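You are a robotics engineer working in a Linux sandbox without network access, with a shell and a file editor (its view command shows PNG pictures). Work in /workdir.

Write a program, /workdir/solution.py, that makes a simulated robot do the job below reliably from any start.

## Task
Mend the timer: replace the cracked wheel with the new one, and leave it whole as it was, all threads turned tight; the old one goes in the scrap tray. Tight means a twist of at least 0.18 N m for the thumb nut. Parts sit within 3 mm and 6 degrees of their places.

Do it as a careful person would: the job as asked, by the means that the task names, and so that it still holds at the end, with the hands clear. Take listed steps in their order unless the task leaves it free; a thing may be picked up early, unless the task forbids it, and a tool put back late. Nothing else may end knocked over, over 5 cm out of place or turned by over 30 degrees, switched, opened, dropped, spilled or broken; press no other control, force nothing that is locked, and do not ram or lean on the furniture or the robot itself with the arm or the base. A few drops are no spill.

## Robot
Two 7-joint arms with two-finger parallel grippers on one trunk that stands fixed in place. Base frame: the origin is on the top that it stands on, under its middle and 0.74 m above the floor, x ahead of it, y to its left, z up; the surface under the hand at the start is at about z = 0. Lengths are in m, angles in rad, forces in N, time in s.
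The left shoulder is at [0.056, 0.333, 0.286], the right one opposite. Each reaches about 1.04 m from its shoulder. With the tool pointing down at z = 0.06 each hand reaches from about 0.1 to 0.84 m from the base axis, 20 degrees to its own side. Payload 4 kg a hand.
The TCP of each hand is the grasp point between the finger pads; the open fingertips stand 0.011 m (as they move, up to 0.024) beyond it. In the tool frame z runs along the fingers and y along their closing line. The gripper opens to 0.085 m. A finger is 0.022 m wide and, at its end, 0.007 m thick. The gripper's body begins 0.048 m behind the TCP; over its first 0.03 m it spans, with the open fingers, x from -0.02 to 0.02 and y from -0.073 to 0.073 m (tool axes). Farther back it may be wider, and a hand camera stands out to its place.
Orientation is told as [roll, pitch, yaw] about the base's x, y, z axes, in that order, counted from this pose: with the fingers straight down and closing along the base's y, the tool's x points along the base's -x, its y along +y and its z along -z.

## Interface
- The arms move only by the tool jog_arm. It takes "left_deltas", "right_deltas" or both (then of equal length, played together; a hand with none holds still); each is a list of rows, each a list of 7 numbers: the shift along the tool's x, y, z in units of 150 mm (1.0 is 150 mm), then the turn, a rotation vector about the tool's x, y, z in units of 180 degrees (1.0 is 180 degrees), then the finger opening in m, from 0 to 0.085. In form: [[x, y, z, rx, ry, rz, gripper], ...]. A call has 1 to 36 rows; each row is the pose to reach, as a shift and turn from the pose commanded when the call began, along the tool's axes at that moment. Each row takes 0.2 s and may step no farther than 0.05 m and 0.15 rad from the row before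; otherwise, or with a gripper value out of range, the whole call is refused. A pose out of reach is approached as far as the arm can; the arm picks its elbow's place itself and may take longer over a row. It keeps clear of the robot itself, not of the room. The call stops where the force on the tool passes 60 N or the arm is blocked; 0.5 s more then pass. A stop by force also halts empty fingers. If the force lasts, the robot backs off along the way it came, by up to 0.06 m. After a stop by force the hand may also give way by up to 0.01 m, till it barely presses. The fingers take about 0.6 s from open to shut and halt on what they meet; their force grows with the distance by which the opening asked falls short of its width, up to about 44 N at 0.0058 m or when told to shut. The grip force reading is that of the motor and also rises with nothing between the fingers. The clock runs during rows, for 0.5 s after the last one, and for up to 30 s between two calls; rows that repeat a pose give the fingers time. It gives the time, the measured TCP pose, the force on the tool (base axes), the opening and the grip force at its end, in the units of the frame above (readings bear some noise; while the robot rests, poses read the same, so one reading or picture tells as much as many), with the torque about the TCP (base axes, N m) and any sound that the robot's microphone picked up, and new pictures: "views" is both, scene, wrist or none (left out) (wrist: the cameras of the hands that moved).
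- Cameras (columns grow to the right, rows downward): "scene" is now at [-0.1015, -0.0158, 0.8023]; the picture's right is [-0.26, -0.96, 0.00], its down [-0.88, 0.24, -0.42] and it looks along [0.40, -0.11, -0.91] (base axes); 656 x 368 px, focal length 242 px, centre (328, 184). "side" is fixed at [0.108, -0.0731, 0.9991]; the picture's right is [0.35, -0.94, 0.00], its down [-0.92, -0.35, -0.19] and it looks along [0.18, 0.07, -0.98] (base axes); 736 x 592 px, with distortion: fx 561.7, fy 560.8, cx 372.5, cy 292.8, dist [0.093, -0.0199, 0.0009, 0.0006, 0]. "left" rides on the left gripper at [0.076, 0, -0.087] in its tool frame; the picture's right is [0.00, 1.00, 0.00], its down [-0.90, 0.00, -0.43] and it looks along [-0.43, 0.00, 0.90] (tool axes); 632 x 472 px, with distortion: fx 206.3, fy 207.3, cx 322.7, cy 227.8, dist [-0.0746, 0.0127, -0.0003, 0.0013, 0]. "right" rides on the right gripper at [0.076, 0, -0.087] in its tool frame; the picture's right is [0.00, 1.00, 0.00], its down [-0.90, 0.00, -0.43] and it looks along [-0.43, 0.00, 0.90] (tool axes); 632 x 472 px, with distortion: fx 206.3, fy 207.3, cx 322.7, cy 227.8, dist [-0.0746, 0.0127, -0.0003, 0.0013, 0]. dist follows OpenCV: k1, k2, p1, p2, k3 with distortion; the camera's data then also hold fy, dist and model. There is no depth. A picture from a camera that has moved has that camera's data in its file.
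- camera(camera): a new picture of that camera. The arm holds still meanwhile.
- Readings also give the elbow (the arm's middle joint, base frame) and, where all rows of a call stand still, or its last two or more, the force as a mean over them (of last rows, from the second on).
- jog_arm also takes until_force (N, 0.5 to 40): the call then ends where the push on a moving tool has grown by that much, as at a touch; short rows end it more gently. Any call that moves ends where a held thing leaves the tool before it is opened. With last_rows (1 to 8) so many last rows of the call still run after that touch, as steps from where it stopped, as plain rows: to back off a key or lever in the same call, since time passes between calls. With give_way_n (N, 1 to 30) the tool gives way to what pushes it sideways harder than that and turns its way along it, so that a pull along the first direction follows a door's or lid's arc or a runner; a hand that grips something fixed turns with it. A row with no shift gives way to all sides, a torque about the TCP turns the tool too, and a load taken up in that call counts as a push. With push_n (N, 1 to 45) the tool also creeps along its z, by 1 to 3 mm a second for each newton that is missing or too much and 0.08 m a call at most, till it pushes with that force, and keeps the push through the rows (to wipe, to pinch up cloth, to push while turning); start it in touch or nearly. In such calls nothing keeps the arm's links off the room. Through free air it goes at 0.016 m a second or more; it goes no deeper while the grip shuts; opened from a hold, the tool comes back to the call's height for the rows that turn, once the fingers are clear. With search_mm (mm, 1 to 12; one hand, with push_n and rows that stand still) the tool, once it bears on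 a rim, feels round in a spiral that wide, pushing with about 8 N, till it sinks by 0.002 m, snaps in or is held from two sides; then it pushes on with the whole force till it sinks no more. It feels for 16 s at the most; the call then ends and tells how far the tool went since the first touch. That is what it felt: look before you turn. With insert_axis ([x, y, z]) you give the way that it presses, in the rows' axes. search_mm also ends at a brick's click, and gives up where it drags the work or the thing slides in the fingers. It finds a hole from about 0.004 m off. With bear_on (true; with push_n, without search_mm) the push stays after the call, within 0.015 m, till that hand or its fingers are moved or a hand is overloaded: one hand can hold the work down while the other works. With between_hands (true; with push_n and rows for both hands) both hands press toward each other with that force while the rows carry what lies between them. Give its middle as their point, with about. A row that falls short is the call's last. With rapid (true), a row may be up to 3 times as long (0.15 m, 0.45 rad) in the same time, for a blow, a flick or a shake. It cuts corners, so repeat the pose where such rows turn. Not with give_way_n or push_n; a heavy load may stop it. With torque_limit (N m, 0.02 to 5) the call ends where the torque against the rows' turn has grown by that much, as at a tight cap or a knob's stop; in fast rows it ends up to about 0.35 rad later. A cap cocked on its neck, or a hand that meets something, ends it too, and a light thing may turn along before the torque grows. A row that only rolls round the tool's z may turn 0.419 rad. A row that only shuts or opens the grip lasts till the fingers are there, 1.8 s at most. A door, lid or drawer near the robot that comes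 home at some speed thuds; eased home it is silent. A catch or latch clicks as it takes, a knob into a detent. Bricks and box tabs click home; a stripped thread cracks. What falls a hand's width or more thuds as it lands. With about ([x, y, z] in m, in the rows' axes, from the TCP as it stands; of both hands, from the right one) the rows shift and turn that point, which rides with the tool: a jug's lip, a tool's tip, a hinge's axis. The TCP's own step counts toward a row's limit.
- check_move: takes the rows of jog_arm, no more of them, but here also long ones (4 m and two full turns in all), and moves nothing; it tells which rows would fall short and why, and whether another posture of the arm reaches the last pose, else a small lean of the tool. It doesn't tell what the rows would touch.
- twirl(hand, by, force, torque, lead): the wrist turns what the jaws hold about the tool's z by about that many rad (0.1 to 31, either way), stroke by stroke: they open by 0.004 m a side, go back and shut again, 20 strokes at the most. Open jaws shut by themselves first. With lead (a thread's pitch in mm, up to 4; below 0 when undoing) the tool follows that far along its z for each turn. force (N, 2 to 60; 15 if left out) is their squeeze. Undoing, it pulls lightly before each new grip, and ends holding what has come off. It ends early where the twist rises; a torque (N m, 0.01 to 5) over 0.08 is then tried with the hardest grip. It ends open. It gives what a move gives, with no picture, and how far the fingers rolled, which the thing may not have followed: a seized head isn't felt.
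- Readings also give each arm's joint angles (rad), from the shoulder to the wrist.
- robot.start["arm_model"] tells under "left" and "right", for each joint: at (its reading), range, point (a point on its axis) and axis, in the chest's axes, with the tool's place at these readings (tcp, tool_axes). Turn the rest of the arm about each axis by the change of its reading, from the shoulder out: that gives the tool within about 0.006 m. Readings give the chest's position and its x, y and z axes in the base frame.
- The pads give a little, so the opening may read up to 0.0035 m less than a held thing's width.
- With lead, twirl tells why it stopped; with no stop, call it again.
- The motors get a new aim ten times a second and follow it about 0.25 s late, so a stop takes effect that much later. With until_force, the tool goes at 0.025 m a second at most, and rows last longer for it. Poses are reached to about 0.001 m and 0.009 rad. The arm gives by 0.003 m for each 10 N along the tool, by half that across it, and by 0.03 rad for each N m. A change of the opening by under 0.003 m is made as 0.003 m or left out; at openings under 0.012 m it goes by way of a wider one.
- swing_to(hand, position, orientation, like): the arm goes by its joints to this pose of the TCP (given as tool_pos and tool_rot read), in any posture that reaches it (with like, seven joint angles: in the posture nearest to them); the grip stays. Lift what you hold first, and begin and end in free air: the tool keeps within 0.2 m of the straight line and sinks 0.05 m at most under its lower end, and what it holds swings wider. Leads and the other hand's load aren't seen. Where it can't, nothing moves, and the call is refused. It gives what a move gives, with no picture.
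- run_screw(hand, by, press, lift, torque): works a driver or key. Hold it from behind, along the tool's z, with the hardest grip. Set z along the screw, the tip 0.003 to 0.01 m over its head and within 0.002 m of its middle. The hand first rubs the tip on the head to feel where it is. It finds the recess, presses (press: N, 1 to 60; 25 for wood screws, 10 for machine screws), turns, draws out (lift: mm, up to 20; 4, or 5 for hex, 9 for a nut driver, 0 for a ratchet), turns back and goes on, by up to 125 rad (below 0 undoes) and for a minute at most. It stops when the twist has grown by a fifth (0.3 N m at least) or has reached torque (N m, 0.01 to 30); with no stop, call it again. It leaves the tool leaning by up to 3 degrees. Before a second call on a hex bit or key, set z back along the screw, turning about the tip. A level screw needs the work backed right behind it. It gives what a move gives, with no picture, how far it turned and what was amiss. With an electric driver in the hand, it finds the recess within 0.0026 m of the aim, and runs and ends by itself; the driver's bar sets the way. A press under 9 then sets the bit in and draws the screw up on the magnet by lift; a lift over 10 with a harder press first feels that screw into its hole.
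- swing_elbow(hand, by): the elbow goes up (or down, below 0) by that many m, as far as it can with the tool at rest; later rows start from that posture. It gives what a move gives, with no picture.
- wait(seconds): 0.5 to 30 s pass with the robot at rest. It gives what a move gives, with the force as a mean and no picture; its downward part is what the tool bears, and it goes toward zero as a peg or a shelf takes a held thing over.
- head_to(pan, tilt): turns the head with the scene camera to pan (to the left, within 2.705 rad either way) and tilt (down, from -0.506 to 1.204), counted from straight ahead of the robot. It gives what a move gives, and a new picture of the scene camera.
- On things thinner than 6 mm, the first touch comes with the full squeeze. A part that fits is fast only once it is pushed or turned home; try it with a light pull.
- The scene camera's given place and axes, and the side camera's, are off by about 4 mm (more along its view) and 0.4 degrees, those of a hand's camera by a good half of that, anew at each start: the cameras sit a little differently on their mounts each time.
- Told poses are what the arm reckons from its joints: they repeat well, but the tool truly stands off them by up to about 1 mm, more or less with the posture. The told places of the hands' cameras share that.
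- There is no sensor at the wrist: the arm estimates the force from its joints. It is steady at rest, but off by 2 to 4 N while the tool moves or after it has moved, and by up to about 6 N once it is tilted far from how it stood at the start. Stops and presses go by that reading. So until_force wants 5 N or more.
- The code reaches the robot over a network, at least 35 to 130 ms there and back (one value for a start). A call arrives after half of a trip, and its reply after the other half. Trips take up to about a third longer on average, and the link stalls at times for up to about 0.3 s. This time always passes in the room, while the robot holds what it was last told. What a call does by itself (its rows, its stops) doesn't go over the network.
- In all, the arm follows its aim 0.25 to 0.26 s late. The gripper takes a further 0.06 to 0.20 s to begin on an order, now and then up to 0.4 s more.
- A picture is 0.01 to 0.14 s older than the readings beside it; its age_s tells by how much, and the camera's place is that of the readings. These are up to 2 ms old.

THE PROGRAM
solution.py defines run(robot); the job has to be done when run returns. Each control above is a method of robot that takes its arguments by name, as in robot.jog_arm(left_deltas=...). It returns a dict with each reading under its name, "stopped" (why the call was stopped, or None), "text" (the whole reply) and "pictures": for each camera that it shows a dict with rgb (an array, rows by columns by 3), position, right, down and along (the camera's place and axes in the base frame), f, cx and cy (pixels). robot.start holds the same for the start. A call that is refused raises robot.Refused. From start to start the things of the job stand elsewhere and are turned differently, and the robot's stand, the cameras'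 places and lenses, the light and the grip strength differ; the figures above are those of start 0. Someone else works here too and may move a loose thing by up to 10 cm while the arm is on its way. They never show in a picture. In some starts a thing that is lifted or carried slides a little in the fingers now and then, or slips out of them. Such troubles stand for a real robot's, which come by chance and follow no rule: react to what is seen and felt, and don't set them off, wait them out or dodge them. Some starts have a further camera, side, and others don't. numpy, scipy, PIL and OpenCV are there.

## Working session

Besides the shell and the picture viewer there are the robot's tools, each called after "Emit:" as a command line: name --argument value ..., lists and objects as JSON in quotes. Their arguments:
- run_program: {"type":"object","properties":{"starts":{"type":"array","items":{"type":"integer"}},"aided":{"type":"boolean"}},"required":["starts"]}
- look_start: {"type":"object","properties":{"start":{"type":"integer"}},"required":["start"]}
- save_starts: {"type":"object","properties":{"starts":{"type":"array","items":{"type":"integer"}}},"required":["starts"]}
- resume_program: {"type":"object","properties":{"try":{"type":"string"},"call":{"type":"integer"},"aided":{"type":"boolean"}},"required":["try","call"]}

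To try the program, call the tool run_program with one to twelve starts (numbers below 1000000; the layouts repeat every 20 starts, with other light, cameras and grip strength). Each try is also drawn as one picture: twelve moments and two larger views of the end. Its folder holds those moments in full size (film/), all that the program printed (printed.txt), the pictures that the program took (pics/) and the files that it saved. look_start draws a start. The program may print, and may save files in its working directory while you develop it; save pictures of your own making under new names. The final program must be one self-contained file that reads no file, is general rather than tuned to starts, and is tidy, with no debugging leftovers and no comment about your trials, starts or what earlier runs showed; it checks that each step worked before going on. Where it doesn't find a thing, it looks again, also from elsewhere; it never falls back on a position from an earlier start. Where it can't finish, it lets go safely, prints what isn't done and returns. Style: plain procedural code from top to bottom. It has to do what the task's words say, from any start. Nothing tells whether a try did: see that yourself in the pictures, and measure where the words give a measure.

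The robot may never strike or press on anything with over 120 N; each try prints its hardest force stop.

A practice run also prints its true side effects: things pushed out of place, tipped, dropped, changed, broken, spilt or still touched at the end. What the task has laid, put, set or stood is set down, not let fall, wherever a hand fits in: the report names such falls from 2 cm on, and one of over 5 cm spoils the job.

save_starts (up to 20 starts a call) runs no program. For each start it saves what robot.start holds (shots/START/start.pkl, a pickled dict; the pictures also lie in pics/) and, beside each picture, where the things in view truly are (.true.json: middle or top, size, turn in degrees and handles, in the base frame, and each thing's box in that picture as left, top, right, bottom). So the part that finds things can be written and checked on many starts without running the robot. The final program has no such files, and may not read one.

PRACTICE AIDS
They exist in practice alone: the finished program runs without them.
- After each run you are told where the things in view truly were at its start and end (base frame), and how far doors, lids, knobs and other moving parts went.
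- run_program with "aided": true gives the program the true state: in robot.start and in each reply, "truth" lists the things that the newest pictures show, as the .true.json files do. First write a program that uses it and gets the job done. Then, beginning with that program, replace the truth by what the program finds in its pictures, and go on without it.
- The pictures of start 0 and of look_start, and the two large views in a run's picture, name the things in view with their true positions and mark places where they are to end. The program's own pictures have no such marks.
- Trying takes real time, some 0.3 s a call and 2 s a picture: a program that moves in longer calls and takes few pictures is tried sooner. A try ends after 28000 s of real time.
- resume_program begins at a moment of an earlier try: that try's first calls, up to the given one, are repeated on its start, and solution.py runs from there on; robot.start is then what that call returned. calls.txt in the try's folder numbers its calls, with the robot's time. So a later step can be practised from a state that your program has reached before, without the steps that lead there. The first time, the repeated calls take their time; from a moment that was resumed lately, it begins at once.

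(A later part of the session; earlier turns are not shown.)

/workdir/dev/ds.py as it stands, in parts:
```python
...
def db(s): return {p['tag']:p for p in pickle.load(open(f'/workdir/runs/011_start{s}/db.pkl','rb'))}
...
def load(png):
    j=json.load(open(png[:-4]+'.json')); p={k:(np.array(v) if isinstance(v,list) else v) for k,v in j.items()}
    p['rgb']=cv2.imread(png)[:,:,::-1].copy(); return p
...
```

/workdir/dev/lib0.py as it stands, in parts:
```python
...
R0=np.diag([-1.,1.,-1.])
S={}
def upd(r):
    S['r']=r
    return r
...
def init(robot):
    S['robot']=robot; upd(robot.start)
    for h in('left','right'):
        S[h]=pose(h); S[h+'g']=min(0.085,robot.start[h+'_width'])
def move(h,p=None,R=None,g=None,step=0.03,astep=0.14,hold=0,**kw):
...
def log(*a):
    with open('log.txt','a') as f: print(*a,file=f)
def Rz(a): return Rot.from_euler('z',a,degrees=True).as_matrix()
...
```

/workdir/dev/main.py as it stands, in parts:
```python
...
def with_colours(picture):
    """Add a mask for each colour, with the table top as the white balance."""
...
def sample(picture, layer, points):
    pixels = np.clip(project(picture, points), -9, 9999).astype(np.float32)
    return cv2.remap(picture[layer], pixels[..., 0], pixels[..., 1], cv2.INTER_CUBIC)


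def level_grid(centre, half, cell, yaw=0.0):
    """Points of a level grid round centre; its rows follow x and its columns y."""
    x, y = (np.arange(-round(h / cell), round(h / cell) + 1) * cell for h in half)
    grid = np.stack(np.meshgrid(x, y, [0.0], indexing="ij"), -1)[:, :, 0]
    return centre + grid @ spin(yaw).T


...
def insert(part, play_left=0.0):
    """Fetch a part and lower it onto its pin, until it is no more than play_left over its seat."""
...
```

```bash
cd /workdir; sed -n 95,244p runs/012_start16/log.txt | grep -v "ring\|mark" | cut -c1-150 | head -90
```

```text
#42 jog_ r1 t57.3 [0.1894, 0.0991, 0.0818] [-0.002, 0.004, 0.956] F[2.2, -1.3, 0.9] Mz 0.04 w 0.0344 
#43 jog_ r1 t58.0 [0.1894, 0.0991, 0.0818] [-0.002, 0.004, 0.956] F[2.5, 0.1, -3.5] Mz 0.03 w 0.0344 
#44 jog_ r1 t58.8 [0.1894, 0.0991, 0.0818] [-0.002, 0.006, 0.956] F[2.7, 1.3, -7.9] Mz 0.04 w 0.0344 
#45 jog_ r1 t59.5 [0.1895, 0.0992, 0.0818] [-0.002, 0.006, 0.956] F[2.8, 2.7, -12.4] Mz 0.05 w 0.0344 
#46 jog_ r1 t60.2 [0.1895, 0.0992, 0.0818] [-0.004, 0.007, 0.957] F[3.0, 4.2, -16.8] Mz 0.06 w 0.0344 
#47 jog_ r1 t61.7 [0.1897, 0.0987, 0.0918] [0.002, 0.007, 0.958] F[-0.7, -0.6, 0.3] Mz 0.01 w 0.0344  >>heard: pop
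        TRUE winding knob ([0.19, 0.1, 0.076], -90.0, 0)
#48 jog_ r3 t63.6 [0.1894, 0.0993, 0.1246] [0.002, 0.007, 0.958] F[-1.3, 0.6, -1.6] Mz 0.0 w 0.0344 
        TRUE winding knob ([0.19, 0.1, 0.109], -90.0, 0)
#49 jog_ l3 t64.8 [0.2013, 0.1539, 0.0972] [-0.62, 0.52, -0.174] F[-0.3, 0.9, -2.3] Mz -0.09 w 0.0 
        TRUE winding knob ([0.19, 0.101, 0.109], -90.0, 0)
#50 jog_ l9 t67.1 [0.2012, 0.1846, 0.1766] [-0.62, 0.52, -0.174] F[-0.3, 0.0, -1.1] Mz -0.01 w 0.0 
#51 jog_ l6 t68.8 [0.2017, 0.1846, 0.2794] [-0.19, 0.182, -0.018] F[1.3, 1.3, -1.5] Mz -0.03 w 0.0 
        TRUE winding knob ([0.19, 0.1, 0.109], -90.0, 0)
#52 jog_ l16 t72.7 [0.3407, 0.6106, 0.1728] [-0.192, 0.183, -0.018] F[-0.4, -0.1, -1.1] Mz 0.03 w 0.0 
        TRUE winding knob ([0.19, 0.101, 0.109], -90.0, 0)
#53 jog_ r7 t74.7 [0.1893, 0.2641, 0.1102] [-0.002, -0.002, 0.087] F[-1.4, -0.2, 0.3] Mz 0.02 w 0.0344 
        TRUE winding knob ([0.191, 0.264, 0.094], -140.0, 0)
#54 jog_ r15 t78.2 [0.19, 0.264, 0.0354] [-0.002, -0.002, 0.089] F[-0.9, -1.1, 0.1] Mz -0.04 w 0.0344 until_force
        TRUE winding knob ([0.191, 0.264, 0.02], -140.0, 0)
#55 jog_ r9 t80.7 [0.1899, 0.2639, 0.027] [-0.002, -0.002, 0.089] F[0.2, -0.3, 1.7] Mz -0.04 w 0.0344 until_force STOP stopped in row 9 (right hand): 
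        TRUE winding knob ([0.191, 0.264, 0.011], -140.0, 0)
#56 jog_ r12 t82.8 [0.1893, 0.2718, 0.0269] [0.0, 0.005, 0.04] F[-1.3, -0.6, 3.4] Mz 0.03 w 0.0344 until_force STOP stopped in row 8 (right hand): the
        TRUE winding knob ([0.19, 0.272, 0.011], -143.0, 0)
    put down at -9.99999999999994e-05
#57 jog_ r1 t84.0 [0.1895, 0.2718, 0.0243] [-0.002, -0.003, 0.033] F[-1.8, -0.5, -0.5] Mz -0.01 w 0.0468 
        TRUE winding knob ([0.191, 0.272, 0.011], -143.0, 0)
#58 jog_ r7 t85.8 [0.1894, 0.2715, 0.0838] [-0.002, -0.003, 0.033] F[-1.8, -1.1, -0.3] Mz -0.06 w 0.0468 
    ===== take the right nut off
#59 jog_ r11 t88.5 [0.2488, 0.0981, 0.2938] [-0.002, -0.002, -0.004] F[-0.4, 0.4, 0.3] Mz -0.07 w 0.0848 
#60 camera
#61 jog_ r8 t90.7 [0.233, 0.0977, 0.0938] [0.0, 0.0, -0.011] F[-0.5, -0.1, 2.8] Mz 0.02 w 0.0848 
#62 camera
    timer [0.1895 0.0989 0.    ] -0.01
#63 jog_ r13 t94.0 [0.2106, 0.0579, 0.0888] [0.0, 0.002, -1.752] F[0.3, -0.3, 0.5] Mz 0.11 w 0.0376 
#64 jog_ r13 t97.1 [0.1883, 0.0185, 0.0836] [-0.003, 0.002, 2.787] F[-0.3, -1.0, -0.1] Mz -0.09 w 0.0376 
        TRUE timer bridge ([0.183, 0.097, 0.05], -95.0, 0)
        TRUE ratchet gear ([0.186, 0.142, 0.037], -94.0, 0)
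        TRUE timer gear ([0.18, 0.05, 0.037], -94.0, 0)
        TRUE thumb nut ([0.189, 0.177, 0.061], -95.0, 0)
        TRUE thumb nut ([0.177, 0.017, 0.061], -95.0, 0)
        TRUE cracked wheel ([0.183, 0.097, 0.037], -94.0, 0)
        TRUE token timer chassis ([0.183, 0.097, 0.034], -95.0, 0)
#65 jog_ r1 t97.9 [0.189, 0.0185, 0.0866] [-0.003, 0.002, 2.791] F[-1.0, 0.1, 1.5] Mz -0.04 w 0.0376 
    line_up [-0.5128 -0.3708  5.6   ]
#66 jog_ r1 t98.6 [0.1897, 0.0192, 0.0847] [0.011, -0.004, 2.791] F[-1.3, -1.3, 0.8] Mz 0.01 w 0.0376 
    line_up [0.1872 0.3292 3.7   ]
#67 jog_ r1 t99.3 [0.1896, 0.0191, 0.0839] [-0.002, 0.002, 2.791] F[-0.5, -1.9, 2.3] Mz 0.0 w 0.0376 
    line_up [0.0872 0.2292 2.9   ]
#68 jog_ r1 t100.2 [0.1896, 0.0189, 0.0805] [0.0, 0.0, 2.791] F[-0.1, 0.0, 1.4] Mz -0.05 w 0.0376 
    line_up [ 0.0872  0.0292 -0.5   ]
#69 jog_ r13 t104.4 [0.1906, 0.0129, 0.0809] [-0.01, 0.007, 0.7] F[-0.5, -11.6, 2.5] Mz -0.09 w 0.0248 
        TRUE timer bridge ([0.194, 0.1, 0.05], -86.0, 0)
        TRUE ratchet gear ([0.191, 0.144, 0.037], -86.0, 0)
        TRUE timer gear ([0.198, 0.053, 0.037], -86.0, 0)
        TRUE thumb nut ([0.189, 0.179, 0.061], -86.0, 0)
        TRUE thumb nut ([0.199, 0.02, 0.062], 145.0, 0)
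        TRUE cracked wheel ([0.194, 0.1, 0.037], -86.0, 0)
        TRUE token timer chassis ([0.194, 0.1, 0.034], -86.0, 0)
#70 jog_ r13 t108.7 [0.1897, 0.019, 0.082] [-0.007, 0.002, 2.796] F[-1.6, -1.3, 1.3] Mz -0.06 w 0.0376 
        TRUE thumb nut ([0.199, 0.02, 0.061], 38.0, 0)
#71 jog_ r13 t112.6 [0.188, 0.0229, 0.0827] [0.012, -0.01, 0.705] F[-3.4, 5.5, 1.3] Mz 0.0 w 0.026 
        TRUE timer bridge ([0.184, 0.098, 0.05], -92.0, 0)
        TRUE ratchet gear ([0.186, 0.143, 0.037], -92.0, 0)
        TRUE timer gear ([0.183, 0.051, 0.037], -92.0, 0)
        TRUE thumb nut ([0.187, 0.178, 0.061], -92.0, 0)
        TRUE thumb nut ([0.182, 0.018, 0.062], -80.0, 0)
        TRUE cracked wheel ([0.185, 0.098, 0.037], -92.0, 0)
        TRUE token timer chassis ([0.184, 0.098, 0.034], -92.0, 0)
#72 jog_ r13 t116.9 [0.19, 0.0192, 0.0821] [-0.009, 0.001, 2.789] F[-1.4, -1.4, 0.9] Mz -0.08 w 0.0376 
        TRUE thumb nut ([0.182, 0.018, 0.062], -124.0, 0)
#73 jog_ r13 t120.9 [0.1905, 0.0144, 0.0817] [-0.007, 0.007, 0.701] F[-0.5, -11.4, 0.4] Mz -0.03 w 0.0248 
        TRUE timer bridge ([0.192, 0.099, 0.05], -87.0, 0)
        TRUE ratchet gear ([0.189, 0.143, 0.037], -87.0, 0)
        TRUE timer gear ([0.194, 0.052, 0.037], -87.0, 0)
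        TRUE thumb nut ([0.187, 0.178, 0.061], -87.0, 0)
        TRUE thumb nut ([0.196, 0.019, 0.063], 112.0, 0)
        TRUE cracked wheel ([0.192, 0.099, 0.037], -87.0, 0)
        TRUE token timer chassis ([0.192, 0.099, 0.034], -87.0, 0)
#74 jog_ r13 t125.6 [0.189, 0.0193, 0.0831] [-0.002, -0.002, 2.793] F[-1.9, -0.4, 0.5] Mz 0.01 w 0.0376 
        TRUE thumb nut ([0.196, 0.019, 0.062], 86.0, 0)
#75 jog_ r13 t129.6 [0.1887, 0.0219, 0.0839] [0.008, -0.014, 0.71] F[-2.1, 2.2, 0.8] Mz 0.05 w 0.0248 
        TRUE timer bridge ([0.185, 0.099, 0.05], -91.0, 0)
        TRUE ratchet gear ([0.186, 0.143, 0.037], -91.0, 0)
        TRUE timer gear ([0.185, 0.052, 0.037], -90.0, 0)
        TRUE thumb nut ([0.186, 0.179, 0.061], -91.0, 0)
        TRUE thumb nut ([0.184, 0.019, 0.063], -32.0, 0)
        TRUE cracked wheel ([0.186, 0.099, 0.037], -90.0, 0)
        TRUE token timer chassis ([0.185, 0.099, 0.034], -91.0, 0)
#76 jog_ r13 t133.4 [0.1896, 0.019, 0.0834] [-0.004, 0.002, 2.793] F[-1.6, -1.1, -0.6] Mz 0.02 w 0.038 
```

```bash
cd /workdir; grep -h "stroke\|wheel[+-]" runs/011_start5/log.txt runs/011_start16/log.txt | cut -c1-900 | head -8; cat dev/kin.py | head -50; cat dev/lib0.py | head -70; python - <<'E'
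import pickle,numpy as np
s=pickle.load(open('shots/0/start.pkl','rb'))
m=s['arm_model']['right']
print(m if not isinstance(m,dict) else {k:v for k,v in m.items()})
E
```

```text
stroke+ {'stopped': None, 'every row is in reach': ''} | every row is in reach
stroke- {'stopped': None, 'every row is in reach': ''} | every row is in reach
wheel+ {'stopped': None, 'every row is in reach': ''} | every row is in reach
wheel- {'stopped': None, 'every row is in reach': ''} | every row is in reach
stroke+ {'stopped': None, 'every row is in reach': ''} | every row is in reach
stroke- {'stopped': None, 'every row is in reach': ''} | every row is in reach
wheel+ {'stopped': None, 'every row is in reach': ''} | every row is in reach
wheel- {'stopped': None, 'every row is in reach': ''} | every row is in reach
import numpy as np, pickle
from scipy.spatial.transform import Rotation as Rot
from scipy.optimize import least_squares
R0=np.diag([-1.,1.,-1.])
st=pickle.load(open('/workdir/shots/0/start.pkl','rb'))
CH=np.array(st['chest position'])
def fk(h,q):
    m=st['arm_model'][h]; R=np.eye(3); t=np.zeros(3); pts=[]
    for a,p,ax,qi in zip(m['at'],m['point'],m['axis'],q):
        p=np.array(p); pts.append(R@p+t+CH)
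        Ri=Rot.from_rotvec(np.array(ax)/np.linalg.norm(ax)*(qi-a)).as_matrix()
        t=t+R@(p-Ri@p); R=R@Ri
    return R@np.array(m['tcp'])+t+CH, R@np.array(m['tool_axes']).T, np.array(pts)
def ik(h,p,R,q0):
    m=st['arm_model'][h]; lo,hi=np.array(m['range']).T
    def f(q):
        a,B,_=fk(h,q); return np.r_[(a-p)*10,Rot.from_matrix(B@R.T).as_rotvec(),0.003*(q-q0)]
    s=least_squares(f,np.clip(q0,lo+1e-3,hi-1e-3),bounds=(lo,hi))
    return s.x,np.linalg.norm(s.fun[:6])
def track(h,path,q0):
    q=np.array(q0)
    for p,R in path:
        a,B,_=fk(h,q); rv=Rot.from_matrix(R@B.T).as_rotvec()
        for s in np.linspace(0,1,7)[1:]:
            q,e=ik(h,a+(p-a)*s,Rot.from_rotvec(rv*s).as_matrix()@B,q)
    return q,e
def Rz(a): return Rot.from_euler('z',a,degrees=True).as_matrix()
def Ry(a): return Rot.from_euler('y',a,degrees=True).as_matrix()
if __name__=='__main__':
    np.set_printoptions(precision=2,suppress=True,linewidth=200)
    for c in [(0.19,0.1),(0.19,0.2),(0.24,0.05),(0.24,0.15),(0.29,0.1),(0.29,0.15)]:
        print(c)
        for yaw in (0,-90,-180,57):
            q,e=track('right',[(np.array([*c,0.08]),Rz(yaw/2)@R0),(np.array([*c,0.08]),Rz(yaw)@R0)],st['arm_model']['right']['at']); print('  R',yaw,q,round(e,3),fk('right',q)[2][3])
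        for az,t,spin in ((57,45,-90),(57,45,-135),(57,45,0),(57,45,90),(57,45,180)):
            R=Rz(az)@Ry(t)@Rz(spin)@R0
            u=-R[:,2]; P=np.array([c[0],c[1]+0.042,0.06])+0.024*u
            q,e=track('left',[(P+0.1*u,Rz(az)@Ry(t/2)@Rz((spin-az)/2)@R0),(P,R)],st['arm_model']['left']['at']); print('  L',az,t,spin,q,round(e,3),'elbow',fk('left',q)[2][3],'cam',P+R@[0.076,0,-0.087]-[*c,0])
import numpy as np, cv2, pickle
from scipy.spatial.transform import Rotation as Rot
R0=np.diag([-1.,1.,-1.])
S={}
def upd(r):
    S['r']=r
    return r
def rot(rpy): return Rot.from_euler('xyz',rpy).as_matrix()@R0
def pose(h):
    r=S['r']; return np.array(r[h+'_tool_pos'],float), rot(r[h+'_tool_rot'])
def init(robot):
    S['robot']=robot; upd(robot.start)
    for h in('left','right'):
        S[h]=pose(h); S[h+'g']=min(0.085,robot.start[h+'_width'])
def move(h,p=None,R=None,g=None,step=0.03,astep=0.14,hold=0,**kw):
    p0,Rc=S[h]
    p=p0 if p is None else np.array(p,float); R=Rc if R is None else R
    g=S[h+'g'] if g is None else g
    d=Rc.T@(p-p0); rv=Rot.from_matrix(Rc.T@R).as_rotvec()
    n=int(max(1,np.ceil(np.linalg.norm(d)/step),np.ceil(np.linalg.norm(rv)/astep)))
    if n+hold>36:
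        move(h,p0+(p-p0)/2,Rc@Rot.from_rotvec(rv/2).as_matrix(),g,step,astep,**kw)
        return move(h,p,R,g,step,astep,hold,**kw)
    rows=[list(d*min(i,n)/n/0.15)+list(rv*min(i,n)/n/np.pi)+[g] for i in range(1,n+1+hold)]
    r=upd(S['robot'].jog_arm(**{h+'_deltas':[[float(x) for x in a] for a in rows]},**kw))
    S[h]=(p,R); S[h+'g']=g
    if r['stopped']: S[h]=(pose(h)[0],R)
    show(h,'move',p)
    return r
def show(h,tag,p=None):
    r=S['r']
    log(tag,h,'t',r['t'],'aim',None if p is None else np.round(p,4),'pos',r[h+'_tool_pos'],'rot',r[h+'_tool_rot'],'F',r[h+'_contact_force'],'M',r[h+'_moment'],'w',r[h+'_width'],'gf',r[h+'_finger_force'],'stop',(r['stopped'] or '')[:90],[l for l in r['text'].split('\n') if not l.startswith(('t:','left','chest','head','right','stopped'))])
def pic(c):
    r=S['robot'].camera(camera=c)
    return r['pictures'][c]
def truth(r,name):
    return [t for t in r['truth'] if t['name']==name]

def log(*a):
    with open('log.txt','a') as f: print(*a,file=f)
def Rz(a): return Rot.from_euler('z',a,degrees=True).as_matrix()
def Ry(a): return Rot.from_euler('y',a,degrees=True).as_matrix()
def tr(names=('thumb nut','winding knob','timer bridge'),cam='right'):
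    r=S['robot'].camera(camera=cam); out={}
    for t in r['truth']:
        if t['name'] in names: log('    TRUE',t['name'],t['centre'],t['yaw'],t['tilt'])
        out.setdefault(t['name'],[]).append(t)
    return out
def act(h,name,**kw):
    r=upd(getattr(S['robot'],name)(**kw)); S[h]=(pose(h)[0],S[h][1]); show(h,name); return r
def rows(h,wps,**kw):
    p0,Rc=S[h]; out=[]
    for p,R,g in wps:
        out.append([float(x) for x in list(Rc.T@(np.array(p)-p0)/0.15)+list(Rot.from_matrix(Rc.T@R).as_rotvec()/np.pi)+[g]])
    r=upd(S['robot'].jog_arm(**{h+'_deltas':out},**kw))
    S[h]=(np.array(wps[-1][0],float),wps[-1][1]); S[h+'g']=wps[-1][2]
    if r['stopped']: S[h]=pose(h)
    show(h,'rows'); return r
def roll(h,ang,dz=0,g=None,step=0.4,hold=0,pre=0,**kw):
    # ang: base yaw (rad)
    p0,Rc=S[h]; n=int(np.ceil(abs(ang)/step)); g=S[h+'g'] if g is None else g
    out=[[0,0,0,0,0,0,g]]*pre+[[0,0,float(-dz*min(i,n)/n/0.15),0,0,float(-ang*min(i,n)/n/np.pi),g] for i in range(1,n+1+hold)]
    r=upd(S['robot'].jog_arm(**{h+'_deltas':out},**kw))
    S[h]=(p0+[0,0,dz],Rz(np.degrees(ang))@Rc); S[h+'g']=g
    if r['stopped']: S[h]=pose(h)
    show(h,'roll'); return r
{'at': [0.29932, 0.40841, -0.39863, 1.37532, 0.15708, 1.38963, 2.44468], 'range': [[-3.05433, 3.05433], [-2.19911, 2.19911], [-3.05433, 3.05433], [0.03491, 2.53073], [-3.05433, 3.05433], [-2.04204, 2.04204], [-3.05433, 3.05433]], 'point': [[0.06, -0.33, -0.1283], [0.0616, -0.3351, 0.0], [0.1433, -0.3166, 0.1931], [0.2193, -0.287, 0.3872], [0.3726, -0.1505, 0.3504], [0.4524, -0.0835, 0.3313], [0.4521, -0.0834, 0.1638]], 'axis': [[0.0, 0.0, 1.0], [-0.2948, 0.9556, 0.0], [-0.3796, -0.1171, -0.9177], [-0.612, 0.7757, 0.1542], [-0.7543, -0.6311, 0.1809], [-0.6417, 0.767, 0.0004], [0.0009, 0.0002, 1.0]], 'slides': [False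, False, False, False, False, False, False], 'tcp': [0.452, -0.0835, 0.0218], 'tool_axes': [[-1.0, 0.0003, 0.0009], [0.0003, 1.0, -0.0002], [-0.0009, -0.0002, -1.0]]}
```

```bash
cd /workdir; sed -n 324,398p runs/012_start16/log.txt | grep -v "ring\|mark" | cut -c1-260; cat runs/012_start16/printed.txt; python - <<'E'
import json,glob
for n in range(20):
    T={}
    for f in glob.glob(f'shots/{n}/pics/*.true.json')+glob.glob(f'shots/{n}/*.true.json'):
        j=json.load(open(f))
        for t in (j if isinstance(j,list) else j.get('things',j)):
            if isinstance(t,dict) and 'centre' in t: T[t['name']]=t
    print(n,{k:(v['centre'][:2],v['yaw']) for k,v in T.items() if k in('token timer chassis','new wheel','scrap tray') or 'leaf' in k})
E
```

```text
    ===== take the bridge off
#140 jog_ r11 t312.5 [0.2499, 0.0967, 0.32] [0.002, -0.001, -0.002] F[-1.0, -0.5, 0.1] Mz 0.04 w 0.0852 
#141 camera
#142 jog_ r8 t314.8 [0.2322, 0.0969, 0.1196] [0.0, 0.0, 0.023] F[-0.6, -0.1, 0.1] Mz 0.11 w 0.0852 
#143 camera
    timer [0.1872 0.0965 0.    ] 0.91
#144 jog_ r12 t317.9 [0.1879, 0.0966, 0.1102] [-0.004, 0.0, -1.553] F[0.1, -1.6, 0.3] Mz 0.05 w 0.052 
#145 jog_ r1 t318.7 [0.1876, 0.0964, 0.1105] [-0.002, 0.0, -1.55] F[1.6, -1.0, 1.0] Mz 0.04 w 0.052 
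#146 jog_ r7 t320.6 [0.1875, 0.096, 0.0762] [-0.003, -0.002, -1.55] F[-0.1, -0.7, -1.2] Mz 0.11 w 0.052 until_force
    line_up [ 0.3019 -0.4928  5.7   ]
#147 jog_ r1 t321.4 [0.1871, 0.0969, 0.0753] [0.005, -0.002, -1.559] F[-1.2, -0.1, -0.3] Mz 0.11 w 0.052 
    line_up [-0.0981  0.4072  4.8   ]
#148 jog_ r1 t322.1 [0.1878, 0.0964, 0.072] [-0.003, 0.007, -1.558] F[-1.0, -0.9, 0.7] Mz 0.04 w 0.052 
    line_up [ 0.6019 -0.0928  1.5   ]
#149 jog_ r1 t322.8 [0.1865, 0.0963, 0.0707] [-0.004, -0.002, -1.548] F[-0.1, -1.2, 0.6] Mz 0.0 w 0.052 
    line_up [-0.6981 -0.1928  0.2   ]
#150 jog_ r1 t324.5 [0.1871, 0.0963, 0.0709] [-0.002, -0.002, -1.55] F[-0.4, -0.1, -0.1] Mz -0.07 w 0.04 
        TRUE timer bridge ([0.187, 0.098, 0.05], -89.0, 0)
#151 jog_ r4 t325.8 [0.1867, 0.0967, 0.1107] [-0.002, -0.002, -1.55] F[-2.1, -0.8, -1.7] Mz -0.04 w 0.04 
        TRUE timer bridge ([0.186, 0.098, 0.09], -89.0, 0)
#152 jog_ r5 t327.1 [0.2919, 0.1424, 0.1101] [-0.003, -0.005, -1.566] F[-1.1, -1.1, 0.2] Mz 0.12 w 0.0  STOP stopped in row 5 (right hand): the held thing left the tool; the commanded pose is now the measured one
        TRUE timer bridge ([0.294, 0.125, 0.007], -89.0, 172)
    !!!!! the bridge slipped out of the fingers
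    ===== take the bridge off
#153 jog_ r13 t330.3 [0.25, 0.0964, 0.3202] [0.002, 0.002, 0.004] F[-0.4, -1.0, -0.9] Mz -0.03 w 0.0848 
        TRUE timer bridge ([0.293, 0.125, 0.004], -89.0, 180)
#154 camera
#155 jog_ r2 t331.3 [0.2504, 0.0964, 0.3199] [0.002, 0.002, 0.002] F[-1.1, -0.7, -0.6] Mz -0.04 w 0.0848 
#156 camera
#157 jog_ r9 t333.7 [0.2907, 0.1233, 0.1096] [0.002, 0.003, 0.004] F[0.3, -0.9, -0.1] Mz 0.16 w 0.0848 
#158 camera
#159 jog_ r12 t336.9 [0.2908, 0.1228, 0.1096] [-0.003, 0.002, -1.572] F[-1.2, -0.9, 0.0] Mz 0.06 w 0.0848 
#160 jog_ r13 t340.0 [0.2907, 0.1227, 0.11] [-0.003, 0.0, -3.138] F[-0.4, 0.3, 0.3] Mz 0.07 w 0.0848 
#161 camera
    coarse [0.2926 0.1245 0.0022]
    measured bridge [0.2923 0.1245 0.0002] 91.0
#162 jog_ r12 t343.1 [0.2931, 0.1246, 0.1097] [-0.004, 0.0, -1.548] F[0.1, -0.6, -0.2] Mz 0.01 w 0.052 
#163 jog_ r1 t343.9 [0.2929, 0.1247, 0.11] [-0.003, 0.0, -1.552] F[0.0, -0.7, -0.1] Mz 0.01 w 0.052 
#164 jog_ r16 t347.6 [0.2924, 0.1244, 0.0302] [-0.003, -0.002, -1.55] F[-1.1, -0.3, 0.4] Mz 0.14 w 0.052 until_force
    line_up [ 0.1414 -0.1085  5.7   ]
#165 jog_ r1 t348.4 [0.2926, 0.1247, 0.0288] [-0.003, 0.0, -1.55] F[-1.8, -0.8, 0.6] Mz 0.07 w 0.052 
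    line_up [0.3414 0.1915 4.3   ]
#166 jog_ r1 t349.1 [0.2917, 0.1249, 0.0263] [0.005, 0.0, -1.559] F[-3.1, -2.8, 0.9] Mz 0.07 w 0.052 
    line_up [-0.5586  0.3915  1.8   ]
#167 jog_ r1 t349.9 [0.2921, 0.1236, 0.0242] [-0.004, -0.002, -1.551] F[-0.4, -0.4, 0.3] Mz 0.13 w 0.052 
    line_up [-0.1586 -0.9085 -0.3   ]
#168 jog_ r1 t351.7 [0.2927, 0.1241, 0.0244] [-0.001, 0.0, -1.55] F[1.3, -1.8, -0.2] Mz 0.12 w 0.04 
#169 camera
        TRUE timer bridge ([0.293, 0.126, 0.004], -89.0, 180)
    in hand bridge [ 0.3009  0.0431 -0.    ]
#170 jog_ r8 t353.9 [0.2923, 0.1239, 0.1102] [-0.004, 0.0, -1.551] F[-0.6, -0.8, -0.8] Mz 0.05 w 0.04 
        TRUE timer bridge ([0.292, 0.125, 0.09], -89.0, 180)
#171 jog_ r14 t357.3 [0.3507, -0.291, 0.1094] [0.0, 0.0, -1.566] F[0.3, -1.1, -1.3] Mz 0.12 w 0.04 
        TRUE timer bridge ([0.351, -0.29, 0.085], -90.0, 180)
        TRUE leaflet ([0.454, 0.064, 0.133], -102.0, 0)
#172 jog_ r16 t361.0 [0.3511, -0.2904, 0.0317] [-0.002, -0.002, -1.566] F[0.7, -1.4, -1.0] Mz 0.09 w 0.04 until_force
        TRUE timer bridge ([0.351, -0.289, 0.007], -90.0, 180)
#173 jog_ r9 t362.6 [0.3512, -0.2901, 0.0289] [-0.002, -0.004, -1.566] F[-2.6, -2.1, 0.4] Mz 0.06 w 0.04 until_force STOP stopped in row 5 (right hand): the force on the tool changed by as much as was asked; the commanded pose now l
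        TRUE timer bridge ([0.351, -0.289, 0.004], -90.0, 180)
#174 jog_ r7 t363.8 [0.3512, -0.2902, 0.0289] [0.0, -0.002, -1.567] F[-1.1, -2.1, 2.2] Mz 0.07 w 0.04 until_force STOP stopped in row 3 (right hand): the force on the tool changed by as much as was asked; the commanded pose now l
    put down at 0.004399999999999998
#175 jog_ r1 t365.0 [0.3511, -0.2902, 0.0288] [-0.002, 0.007, -1.567] F[-1.9, -0.1, 0.5] Mz 0.1 w 0.0524 
        TRUE timer bridge ([0.352, -0.289, 0.004], -90.0, 180)
#176 jog_ r7 t367.0 [0.3514, -0.2911, 0.1102] [0.0, 0.005, -1.567] F[0.6, -0.8, -1.1] Mz 0.01 w 0.0524 
take the bridge off: the bridge slipped out of the fingers
put the cracked wheel in the scrap tray: the cracked wheel found nothing to stand on
the cracked wheel found nothing to stand on
the cracked wheel found nothing to stand on
the cracked wheel found nothing to stand on
put the cracked wheel in the scrap tray: the cracked wheel slipped out of the fingers
put the cracked wheel in the scrap tray: the fingers did not close on the cracked wheel
put the cracked wheel in the scrap tray: the fingers did not close on the cracked wheel
put the cracked wheel in the scrap tray: the fingers did not close on the cracked wheel
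Not done: put the cracked wheel in the scrap tray; fit the new wheel; fit the bridge; screw the left nut on; screw the right nut on; press the knob on
0 {'new wheel': ([0.372, -0.067], 174.0), 'leaflet': ([0.586, 0.009], -87.0), 'scrap tray': ([0.27, -0.23], -90.0), 'token timer chassis': ([0.24, 0.1], -90.0)}
1 {'new wheel': ([0.274, -0.071], 118.0), 'leaflet': ([0.521, 0.179], -84.0), 'scrap tray': ([0.32, -0.23], -90.0), 'token timer chassis': ([0.29, 0.1], -90.0)}
2 {'new wheel': ([0.275, -0.1], -89.0), 'leaflet': ([0.552, 0.04], -102.0), 'scrap tray': ([0.32, -0.23], -90.0), 'token timer chassis': ([0.29, 0.1], -90.0)}
3 {'new wheel': ([0.202, -0.06], 115.0), 'leaflet': ([0.558, 0.199], -80.0), 'scrap tray': ([0.32, -0.23], -90.0), 'token timer chassis': ([0.29, 0.1], -90.0)}
4 {'new wheel': ([0.214, -0.055], 167.0), 'scrap tray': ([0.383, -0.088], 96.0), 'leaflet': ([0.64, 0.035], -89.0), 'token timer chassis': ([0.29, 0.15], -90.0)}
5 {'new wheel': ([0.111, -0.076], 106.0), 'leaflet': ([0.558, 0.026], -83.0), 'scrap tray': ([0.324, -0.177], -155.0), 'token timer chassis': ([0.24, 0.05], -90.0)}
6 {'new wheel': ([0.121, 0.054], 138.0), 'leaflet': ([0.472, 0.018], -84.0), 'token timer chassis': ([0.24, 0.1], -90.0), 'scrap tray': ([0.185, -0.172], -8.0)}
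7 {'new wheel': ([0.409, 0.114], -4.0), 'token timer chassis': ([0.29, 0.1], -90.0), 'leaflet': ([0.623, 0.073], -87.0), 'scrap tray': ([0.214, -0.12], 162.0)}
8 {'new wheel': ([0.158, -0.143], 127.0), 'leaflet': ([0.514, 0.17], -96.0), 'scrap tray': ([0.349, -0.134], 164.0), 'token timer chassis': ([0.29, 0.1], -90.0)}
9 {'new wheel': ([0.197, -0.118], -20.0), 'leaflet': ([0.534, 0.153], -97.0), 'scrap tray': ([0.32, -0.18], -90.0), 'token timer chassis': ([0.29, 0.15], -90.0)}
10 {'new wheel': ([0.43, 0.087], 86.0), 'leaflet': ([0.635, 0.236], -94.0), 'scrap tray': ([0.306, -0.198], -131.0), 'token timer chassis': ([0.29, 0.1], -90.0)}
11 {'new wheel': ([0.28, -0.012], -61.0), 'scrap tray': ([0.32, -0.18], -90.0), 'leaflet': ([0.551, 0.211], -102.0), 'token timer chassis': ([0.29, 0.15], -90.0)}
12 {'new wheel': ([0.376, 0.038], 94.0), 'leaflet': ([0.525, 0.078], -89.0), 'token timer chassis': ([0.24, 0.05], -90.0), 'scrap tray': ([0.177, -0.137], 179.0)}
13 {'new wheel': ([0.275, -0.056], 73.0), 'leaflet': ([0.51, 0.068], -99.0), 'scrap tray': ([0.27, -0.18], -90.0), 'token timer chassis': ([0.24, 0.15], -90.0)}
14 {'new wheel': ([0.327, -0.085], 128.0), 'leaflet': ([0.533, 0.027], -91.0), 'token timer chassis': ([0.29, 0.1], -90.0), 'scrap tray': ([0.32, -0.23], -90.0)}
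15 {'new wheel': ([0.251, 0.011], 48.0), 'leaflet': ([0.463, 0.081], -92.0), 'scrap tray': ([0.22, -0.13], -90.0), 'token timer chassis': ([0.19, 0.2], -90.0)}
16 {'new wheel': ([0.257, -0.088], 93.0), 'leaflet': ([0.447, 0.07], -105.0), 'token timer chassis': ([0.19, 0.1], -90.0)}
17 {'new wheel': ([0.356, -0.103], 35.0), 'leaflet': ([0.608, 0.028], -74.0), 'token timer chassis': ([0.29, 0.1], -90.0), 'scrap tray': ([0.32, -0.23], -90.0)}
18 {'new wheel': ([0.321, -0.061], -123.0), 'leaflet': ([0.547, 0.02], -98.0), 'token timer chassis': ([0.29, 0.1], -90.0), 'scrap tray': ([0.32, -0.23], -90.0)}
19 {'new wheel': ([0.206, -0.11], -58.0), 'leaflet': ([0.58, 0.165], -109.0), 'token timer chassis': ([0.29, 0.1], -90.0), 'scrap tray': ([0.32, -0.23], -90.0)}
```

```bash
cd /workdir; cat > dev/e11.py <<'E'
def chk(wps):
    p0,Rc=S['right']; out=[]
    for p,R in wps:
        out.append([float(x) for x in list(Rc.T@(np.array(p)-p0)/0.15)+list(Rot.from_matrix(Rc.T@R).as_rotvec()/np.pi)+[0.036]])
    try:
        r=S['robot'].check_move(right_deltas=out); return r['text'],r
    except S['robot'].Refused as e: return 'refused '+str(e),{}
def run(robot):
    init(robot); h='right'
    move('left',S['left'][0]*[1,1,0]+[-0.04,0,0.35]); move('left',[0.35,0.62,0.33])
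    move(h,S[h][0]*[1,1,0]+[-0.04,0,0.35]); upd(robot.head_to(pan=0,tilt=1.15)); move(h,[0.28,0.1,0.2],R0)
    for rest in ([0.35,0.62,0.33],[0.2,0.75,0.33],[0.05,0.8,0.33]):
        move('left',rest); log('REST',rest,S['r']['left_elbow'],S['r']['left_joint angles'],S['r']['right_elbow'])
        for x in (0.12,0.15,0.19,0.24,0.3):
            line=''
            for y in (0.1,0.16,0.2,0.24,0.28,0.32,0.36,0.42):
                t,r=chk([([x,y,0.12],R0),([x,y,0.12],Rz(-90)@R0),([x,y,0.025],Rz(-90)@R0),([x,y,0.025],Rz(-180)@R0),([x,y,0.12],Rz(-180)@R0)])
                line+=' .' if 'every row' in t else ' X'
                if 'every row' not in t and x==0.19 and y<0.33: log('   ',x,y,t.replace('\n',' | ')[:700])
            log(x,line)
    t,r=chk([([0.13,-0.14,0.12],R0),([0.13,-0.14,0.025],R0)]); log(t); log(r)
    move(h,[0.13,-0.14,0.16]); r=move(h,[0.13,-0.14,0.07]); log(r['text']); log(list(r.keys()))
    r=move(h,[0.13,-0.14,0.16]); 
E
cat dev/lib0.py dev/e11.py > solution.py; python -m py_compile solution.py
```

```text
(no output)
```

Emit:
run_program --starts '[15]' --aided true

```text
start 15: the program ran to its end; ended at 28 s after 132 calls; force stops 0; side effects: none; picture: runs/013_start15/film.png
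truly, at the start (base frame, m): timer bridge middle [0.19, 0.2, 0.05], turned -90.0 degrees; ratchet gear middle [0.19, 0.245, 0.037], turned -90.0 degrees; new wheel middle [0.251, 0.011, 0.007], turned 48.0 degrees; timer gear middle [0.19, 0.153, 0.037], turned -90.0 degrees; thumb nut middle [0.19, 0.28, 0.061], turned -90.0 degrees; thumb nut middle [0.19, 0.12, 0.061], turned -90.0 degrees; winding knob middle [0.19, 0.2, 0.066], turned -90.0 degrees; cracked wheel middle [0.19, 0.2, 0.037], turned -90.0 degrees; meter scrap top [0.22, -0.13, 0.004], turned -90.0 degrees; leaflet middle [0.463, 0.081, 0.133], turned -92.0 degrees; scrap tray middle [0.22, -0.13, 0.015], turned -90.0 degrees; repairs book middle [0.55, 0.72, 0.007], turned -10.0 degrees; token timer chassis middle [0.19, 0.2, 0.034], turned -90.0 degrees
truly, at the end (base frame, m): timer bridge middle [0.19, 0.2, 0.05], turned -90.0 degrees; ratchet gear middle [0.19, 0.245, 0.037], turned -90.0 degrees; new wheel middle [0.251, 0.011, 0.007], turned 48.0 degrees; timer gear middle [0.19, 0.153, 0.037], turned -90.0 degrees; thumb nut middle [0.19, 0.28, 0.061], turned -90.0 degrees; thumb nut middle [0.19, 0.12, 0.061], turned -90.0 degrees; winding knob middle [0.19, 0.2, 0.066], turned -90.0 degrees; cracked wheel middle [0.19, 0.2, 0.037], turned -90.0 degrees; meter scrap top [0.22, -0.13, 0.004], turned -90.0 degrees; scrap tray middle [0.22, -0.13, 0.015], turned -90.0 degrees; token timer chassis middle [0.19, 0.2, 0.034], turned -90.0 degrees; leaflet middle [0.463, 0.081, 0.133], turned -92.0 degrees
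```

```bash
cd /workdir; cut -c1-760 runs/013_start15/log.txt | tail -n +5 | head -90
```

```text
move left t 8.1 aim [0.35 0.62 0.33] pos [0.3495, 0.6198, 0.3307] rot [-0.002, -0.003, 0.003] F [0.2, -1.1, 0.0] M [0.04, 0.09, 0.02] w 0.0851 gf 0.1 stop  []
REST [0.35, 0.62, 0.33] [0.1789, 0.36, 0.6879] [-0.188, 0.284, 0.815, 1.525, -0.211, 1.421, -2.131] [0.1641, -0.154, 0.6542]
0.12  . . X X X X X X
0.15  . . . X X X X X
    0.19 0.28 right hand would fall short: row 1, 2, 3, 4, 5 (row 1: the arm would meet the other arm; short by 0.009 m and 0.0 rad; another posture of the arm reaches the last pose)
    0.19 0.32 right hand would fall short: row 1, 2, 3, 4, 5 (row 1: the arm would meet the other arm; short by 0.04 m and 0.0 rad; no clear posture reaches the last pose from here; it does with the tool turned by [0.262, 0.0, 0.0] rad about the base axes)
0.19  . . . . X X X X
0.24  . . . . . . . X
0.3  . . . . . . X X
move left t 12.0 aim [0.2  0.75 0.33] pos [0.1988, 0.7502, 0.3301] rot [-0.002, -0.003, 0.003] F [-1.0, 0.4, 0.1] M [-0.11, -0.09, 0.07] w 0.0851 gf 0.1 stop  []
REST [0.2, 0.75, 0.33] [0.1831, 0.4379, 0.674] [-0.677, 0.387, 0.873, 1.422, -0.298, 1.47, -1.602] [0.1641, -0.154, 0.6542]
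0.12  . . X X X X X X
0.15  . . . X X X X X
    0.19 0.28 right hand would fall short: row 1, 2, 3, 4, 5 (row 1: the arm would meet the other arm; short by 0.011 m and 0.0 rad; another posture of the arm reaches the last pose)
    0.19 0.32 right hand would fall short: row 1, 2, 3, 4, 5 (row 1: the arm would meet the other arm; short by 0.044 m and 0.0 rad; another posture of the arm reaches the last pose)
0.19  . . . . X X X X
0.24  . . . . . . . X
0.3  . . . . . . X X
move left t 15.5 aim [0.05 0.8  0.33] pos [0.0494, 0.7992, 0.33] rot [0.0, -0.005, 0.004] F [0.0, 0.2, 0.5] M [0.06, 0.15, 0.08] w 0.0851 gf 0.2 stop  []
REST [0.05, 0.8, 0.33] [0.147, 0.5019, 0.6599] [-1.063, 0.463, 0.881, 1.326, -0.358, 1.513, -1.232] [0.164, -0.155, 0.6539]
0.12  . . X X X X X X
0.15  . . . X X X X X
    0.19 0.28 right hand would fall short: row 1, 2, 3, 4, 5 (row 1: the arm would meet the other arm; short by 0.012 m and 0.0 rad; another posture of the arm reaches the last pose)
    0.19 0.32 right hand would fall short: row 1, 2, 3, 4, 5 (row 1: the arm would meet the other arm; short by 0.044 m and 0.0 rad; another posture of the arm reaches the last pose)
0.19  . . . . X X X X
0.24  . . . . . . . X
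0.3  . . . . . . X X
right hand would fall short: row 2 (row 2: joint 4 at its end (1 is at the shoulder); short by 0.079 m and 0.0 rad; no clear posture reaches the last pose from here; it does with the tool turned by [-0.262, 0.0, 0.0] rad about the base axes)
{'stopped': None, 'text': 'right hand would fall short: row 2 (row 2: joint 4 at its end (1 is at the shoulder); short by 0.079 m and 0.0 rad; no clear posture reaches the last pose from here; it does with the tool turned by [-0.262, 0.0, 0.0] rad about the base axes)', 'right hand would fall short': 'row 2 (row 2: joint 4 at its end (1 is at the shoulder); short by 0.079 m and 0.0 rad; no clear posture reaches the last pose from here; it does with the tool turned by [-0.262, 0.0, 0.0] rad about the base axes)', 'truth': [{'name': 'timer bridge', 'centre': [0.19, 0.2, 0.05], 'size': [0.19, 0.04, 0.008], 'yaw': -90.0, 'tilt': 0, 'foot_top_z': [0.046, 0.054]}, {'name': 'ratchet gear', 'centre': [0.19, 0.245, 0.037], 'size': [0.036, 0.036, 0.014], 'yaw'
move right t 20.0 aim [ 0.13 -0.14  0.16] pos [0.1294, -0.1411, 0.1599] rot [0.002, -0.002, 0.0] F [0.3, -0.1, 0.3] M [0.07, 0.1, 0.12] w 0.0851 gf 0.1 stop  []
move right t 27.1 aim [ 0.13 -0.14  0.07] pos [0.1335, -0.1416, 0.1187] rot [0.019, 0.035, 0.0] F [-1.4, -0.6, 0.6] M [0.26, -0.14, 0.08] w 0.0851 gf 0.0 stop stopped in row 3 (right hand): the arm was blocked; the commanded pose is now the measured ['stops so far: 1']
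t: 27.1
left_tool_pos: [0.0494, 0.7992, 0.3302]
left_tool_rot: [0.002, -0.003, 0.004]
left_contact_force: [0.0, 0.3, 0.3]
left_moment: [0.05, 0.19, 0.09]
left_width: 0.0851
left_finger_force: 0.0
left_joint angles: [-1.059, 0.461, 0.883, 1.328, -0.354, 1.511, -1.234]
left_elbow: [0.1471, 0.5008, 0.6598]
right_tool_pos: [0.1335, -0.1416, 0.1187]
right_tool_rot: [0.019, 0.035, 0.0]
right_contact_force: [-1.4, -0.6, 0.6]
right_moment: [0.26, -0.14, 0.08]
right_width: 0.0851
right_finger_force: 0.0
right_joint angles: [3.081, -0.501, 1.621, 2.55, 0.763, 0.702, 1.066]
right_elbow: [0.2569, -0.3301, 0.6578]
right hand out of reach, approached as far as the arm can: row 3 (row 3: joint 4 at its end (1 is at the shoulder); short by 0.021 m and 0.0 rad)
right joints allow a turn about the tool's z of: [0.0, 0.0]
chest position: [-0.0001, 0.0001, 0.2858]
chest axes: [[1.0, 0.0, 0.0], [0.0, 1.0, 0.0], [0.0, 0.0, 1.0]]
head pan, tilt: [0.002, 1.15]
stops so far: 1
stopped in row 3 (right hand): the arm was blocked; the commanded pose is now the measured one
['stopped', 'text', 't', 'left_tool_pos', 'left_tool_rot', 'left_contact_force', 'left_moment', 'left_width', 'left_finger_force', 'left_joint angles', 'left_elbow', 'right_tool_pos', 'right_tool_rot', 'right_contact_force', 'right_moment', 'right_width', 'right_finger_force', 'right_joint angles', 'right_elbow', 'right hand out of reach, approached as far as the arm can', "right joints allow a turn about the tool's z of", 'chest position', 'chest axes', 'head pan, tilt', 'stops so far', 'stopped in row 3 (right hand)', 'truth', 'pictures']
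move right t 28.0 aim [ 0.13 -0.14  0.16] pos [0.1316, -0.1409, 0.1601] rot [0.021, 0.035, 0.0] F [-1.3, -0.9, -0.5] M [0.14, -0.19, 0.05] w 0.0851 gf 0.1 stop  ['stops so far: 1']
```

```bash
cd /workdir; ls runs/012_start16/pics | head -40 | tr '\n' ' '; ls runs/012_start16/pics | wc -l; cat dev/mont.py; cat dev/ds.py; cat /tmp/o.py | head -50
```

```text
000_left.json 000_left.png 000_right.json 000_right.png 000_scene.json 000_scene.png 000_side.json 000_side.png 005_scene.json 005_scene.png 007_right.json 007_right.png 011_right.json 011_right.png 014_right.json 014_right.png 016_right.json 016_right.png 018_right.json 018_right.png 021_right.json 021_right.png 023_right.json 023_right.png 026_right.json 026_right.png 028_right.json 028_right.png 030_right.json 030_right.png 075_right.json 075_right.png 078_right.json 078_right.png 127_right.json 127_right.png 129_right.json 129_right.png 132_right.json 132_right.png 92
import cv2,sys,numpy as np
def mont(out,files,cols=3,sc=1.0,rot=False,crop=None):
    ims=[]
    for f in files:
        a=cv2.imread(f)
        if crop: a=a[crop[1]:crop[3],crop[0]:crop[2]]
        if rot: a=a[::-1,::-1].copy()
        a=cv2.resize(a,None,fx=sc,fy=sc,interpolation=cv2.INTER_CUBIC if sc>1 else cv2.INTER_AREA)
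        cv2.putText(a,f.split('/')[-1][:-4],(3,14),0,0.5,(255,255,0),1)
        ims.append(a)
    H=max(a.shape[0] for a in ims);W=max(a.shape[1] for a in ims)
    ims=[cv2.copyMakeBorder(a,0,H-a.shape[0],0,W-a.shape[1],0) for a in ims]
    while len(ims)%cols: ims.append(ims[0]*0)
    cv2.imwrite(out,np.vstack([np.hstack(ims[i:i+cols]) for i in range(0,len(ims),cols)]))
if __name__=='__main__':
    import argparse
    p=argparse.ArgumentParser();p.add_argument('out');p.add_argument('files',nargs='+');p.add_argument('-c',type=int,default=3);p.add_argument('-s',type=float,default=1);p.add_argument('-r',action='store_true');p.add_argument('-k',default=None)
    a=p.parse_args(); mont(a.out,a.files,a.c,a.s,a.r,[int(x) for x in a.k.split(',')] if a.k else None)
import pickle,json,glob,cv2,numpy as np
STARTS=[1,2,3,5,6,7,11,12,13,15,16,18]
def db(s): return {p['tag']:p for p in pickle.load(open(f'/workdir/runs/011_start{s}/db.pkl','rb'))}
def things(d):
    out={}
    for p in d.values():
        for t in p['truth']:
            l=out.setdefault(t['name'],[])
            if 'centre' in t and not any(np.allclose(t['centre'],u['centre'],atol=0.003) for u in l): l.append(t)
    return out
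def load(png):
    j=json.load(open(png[:-4]+'.json')); p={k:(np.array(v) if isinstance(v,list) else v) for k,v in j.items()}
    p['rgb']=cv2.imread(png)[:,:,::-1].copy(); return p
def proj(p,P):
    d=np.atleast_2d(P)-p['position']; x=d@p['right']/(d@p['along']); y=d@p['down']/(d@p['along'])
    k=p.get('dist',np.zeros(5)); r=x*x+y*y; s=1+k[0]*r+k[1]*r*r+k[4]*r**3
    return np.c_[p['f']*(x*s+2*k[2]*x*y+k[3]*(r+2*x*x))+p['cx'],p.get('fy',p['f'])*(y*s+k[2]*(r+2*y*y)+2*k[3]*x*y)+p['cy']]
import sys; sys.path.insert(0,'/workdir/dev')
from ds import *
import main as M, time
np.set_printoptions(precision=4,suppress=True,linewidth=200)
M.note=lambda *a: print('     ',*a) if a[0] in('calibrated',) else None
S=M.S; ims=[]
for s in STARTS:
    d=db(s); th=things(d); p=M.with_colours(d['high']); t0=time.time()
    pose=M.timer_in(p); print(s,pose,th['winding knob'][0]['centre'])
    S['timer'],S['timer yaw']=pose
    M.calibrate([M.with_colours(d[t]) for t in 'A C D B'.split()])
    p=M.remount(p,S['mount'])
    print('   tray',M.blobs(p,'red',.03,M.TRAY_SIZE,.8,1.3),th['scrap tray'][0]['centre'],th['scrap tray'][0]['yaw'])
    print('   wheel',M.blobs(p,'orange',.014,M.WHEEL['size']),th['new wheel'][0]['centre'])
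    q=M.with_colours(M.remount(d['W0'],S['mount'])); b=M.blobs(q,'orange',.014,M.WHEEL['size']); print('   lines',M.line_direction(q,M.fit_ring(q,b[0]['at'],.0256,.005))%180,th['new wheel'][0]['yaw']%180,time.time()-t0)
    o=np.zeros(p['rgb'].shape,np.uint8)+128
    for k,c in dict(table=(0,120,0),yellow=(255,255,0),orange=(255,128,0),red=(255,0,0),blue=(0,0,255),black=(0,0,0)).items(): o[p[k]>0]=c
    ims.append(o[:300,76:556])
cv2.imwrite('/workdir/v/a.png',np.vstack([np.hstack(ims[i:i+4]) for i in(0,4,8)])[:,:,::-1])
```

```bash
cd /workdir; python - <<'E'
import sys; sys.path.insert(0,'/workdir/dev')
from ds import *
import main as M
M.note=lambda *a:None
ims=[]
for s in [6,15,16,12]:
    d=db(s); p=M.with_colours(d['high'])
    g=M.level_grid(M.AREA,M.AREA_HALF,M.CELL)
    rgb=np.clip(M.sample(p,'rgb',g),0,255).astype(np.uint8); t=M.sample(p,'table',g)>0.5
    o=np.vstack([rgb[::-1,::-1],np.repeat((t*255).astype(np.uint8)[::-1,::-1,None],3,2)])
    ims.append(o)
cv2.imwrite('v/a.png',np.vstack([np.hstack(ims[:2]),np.hstack(ims[2:])])[:,:,::-1])
E
```

```text
(no output)
```

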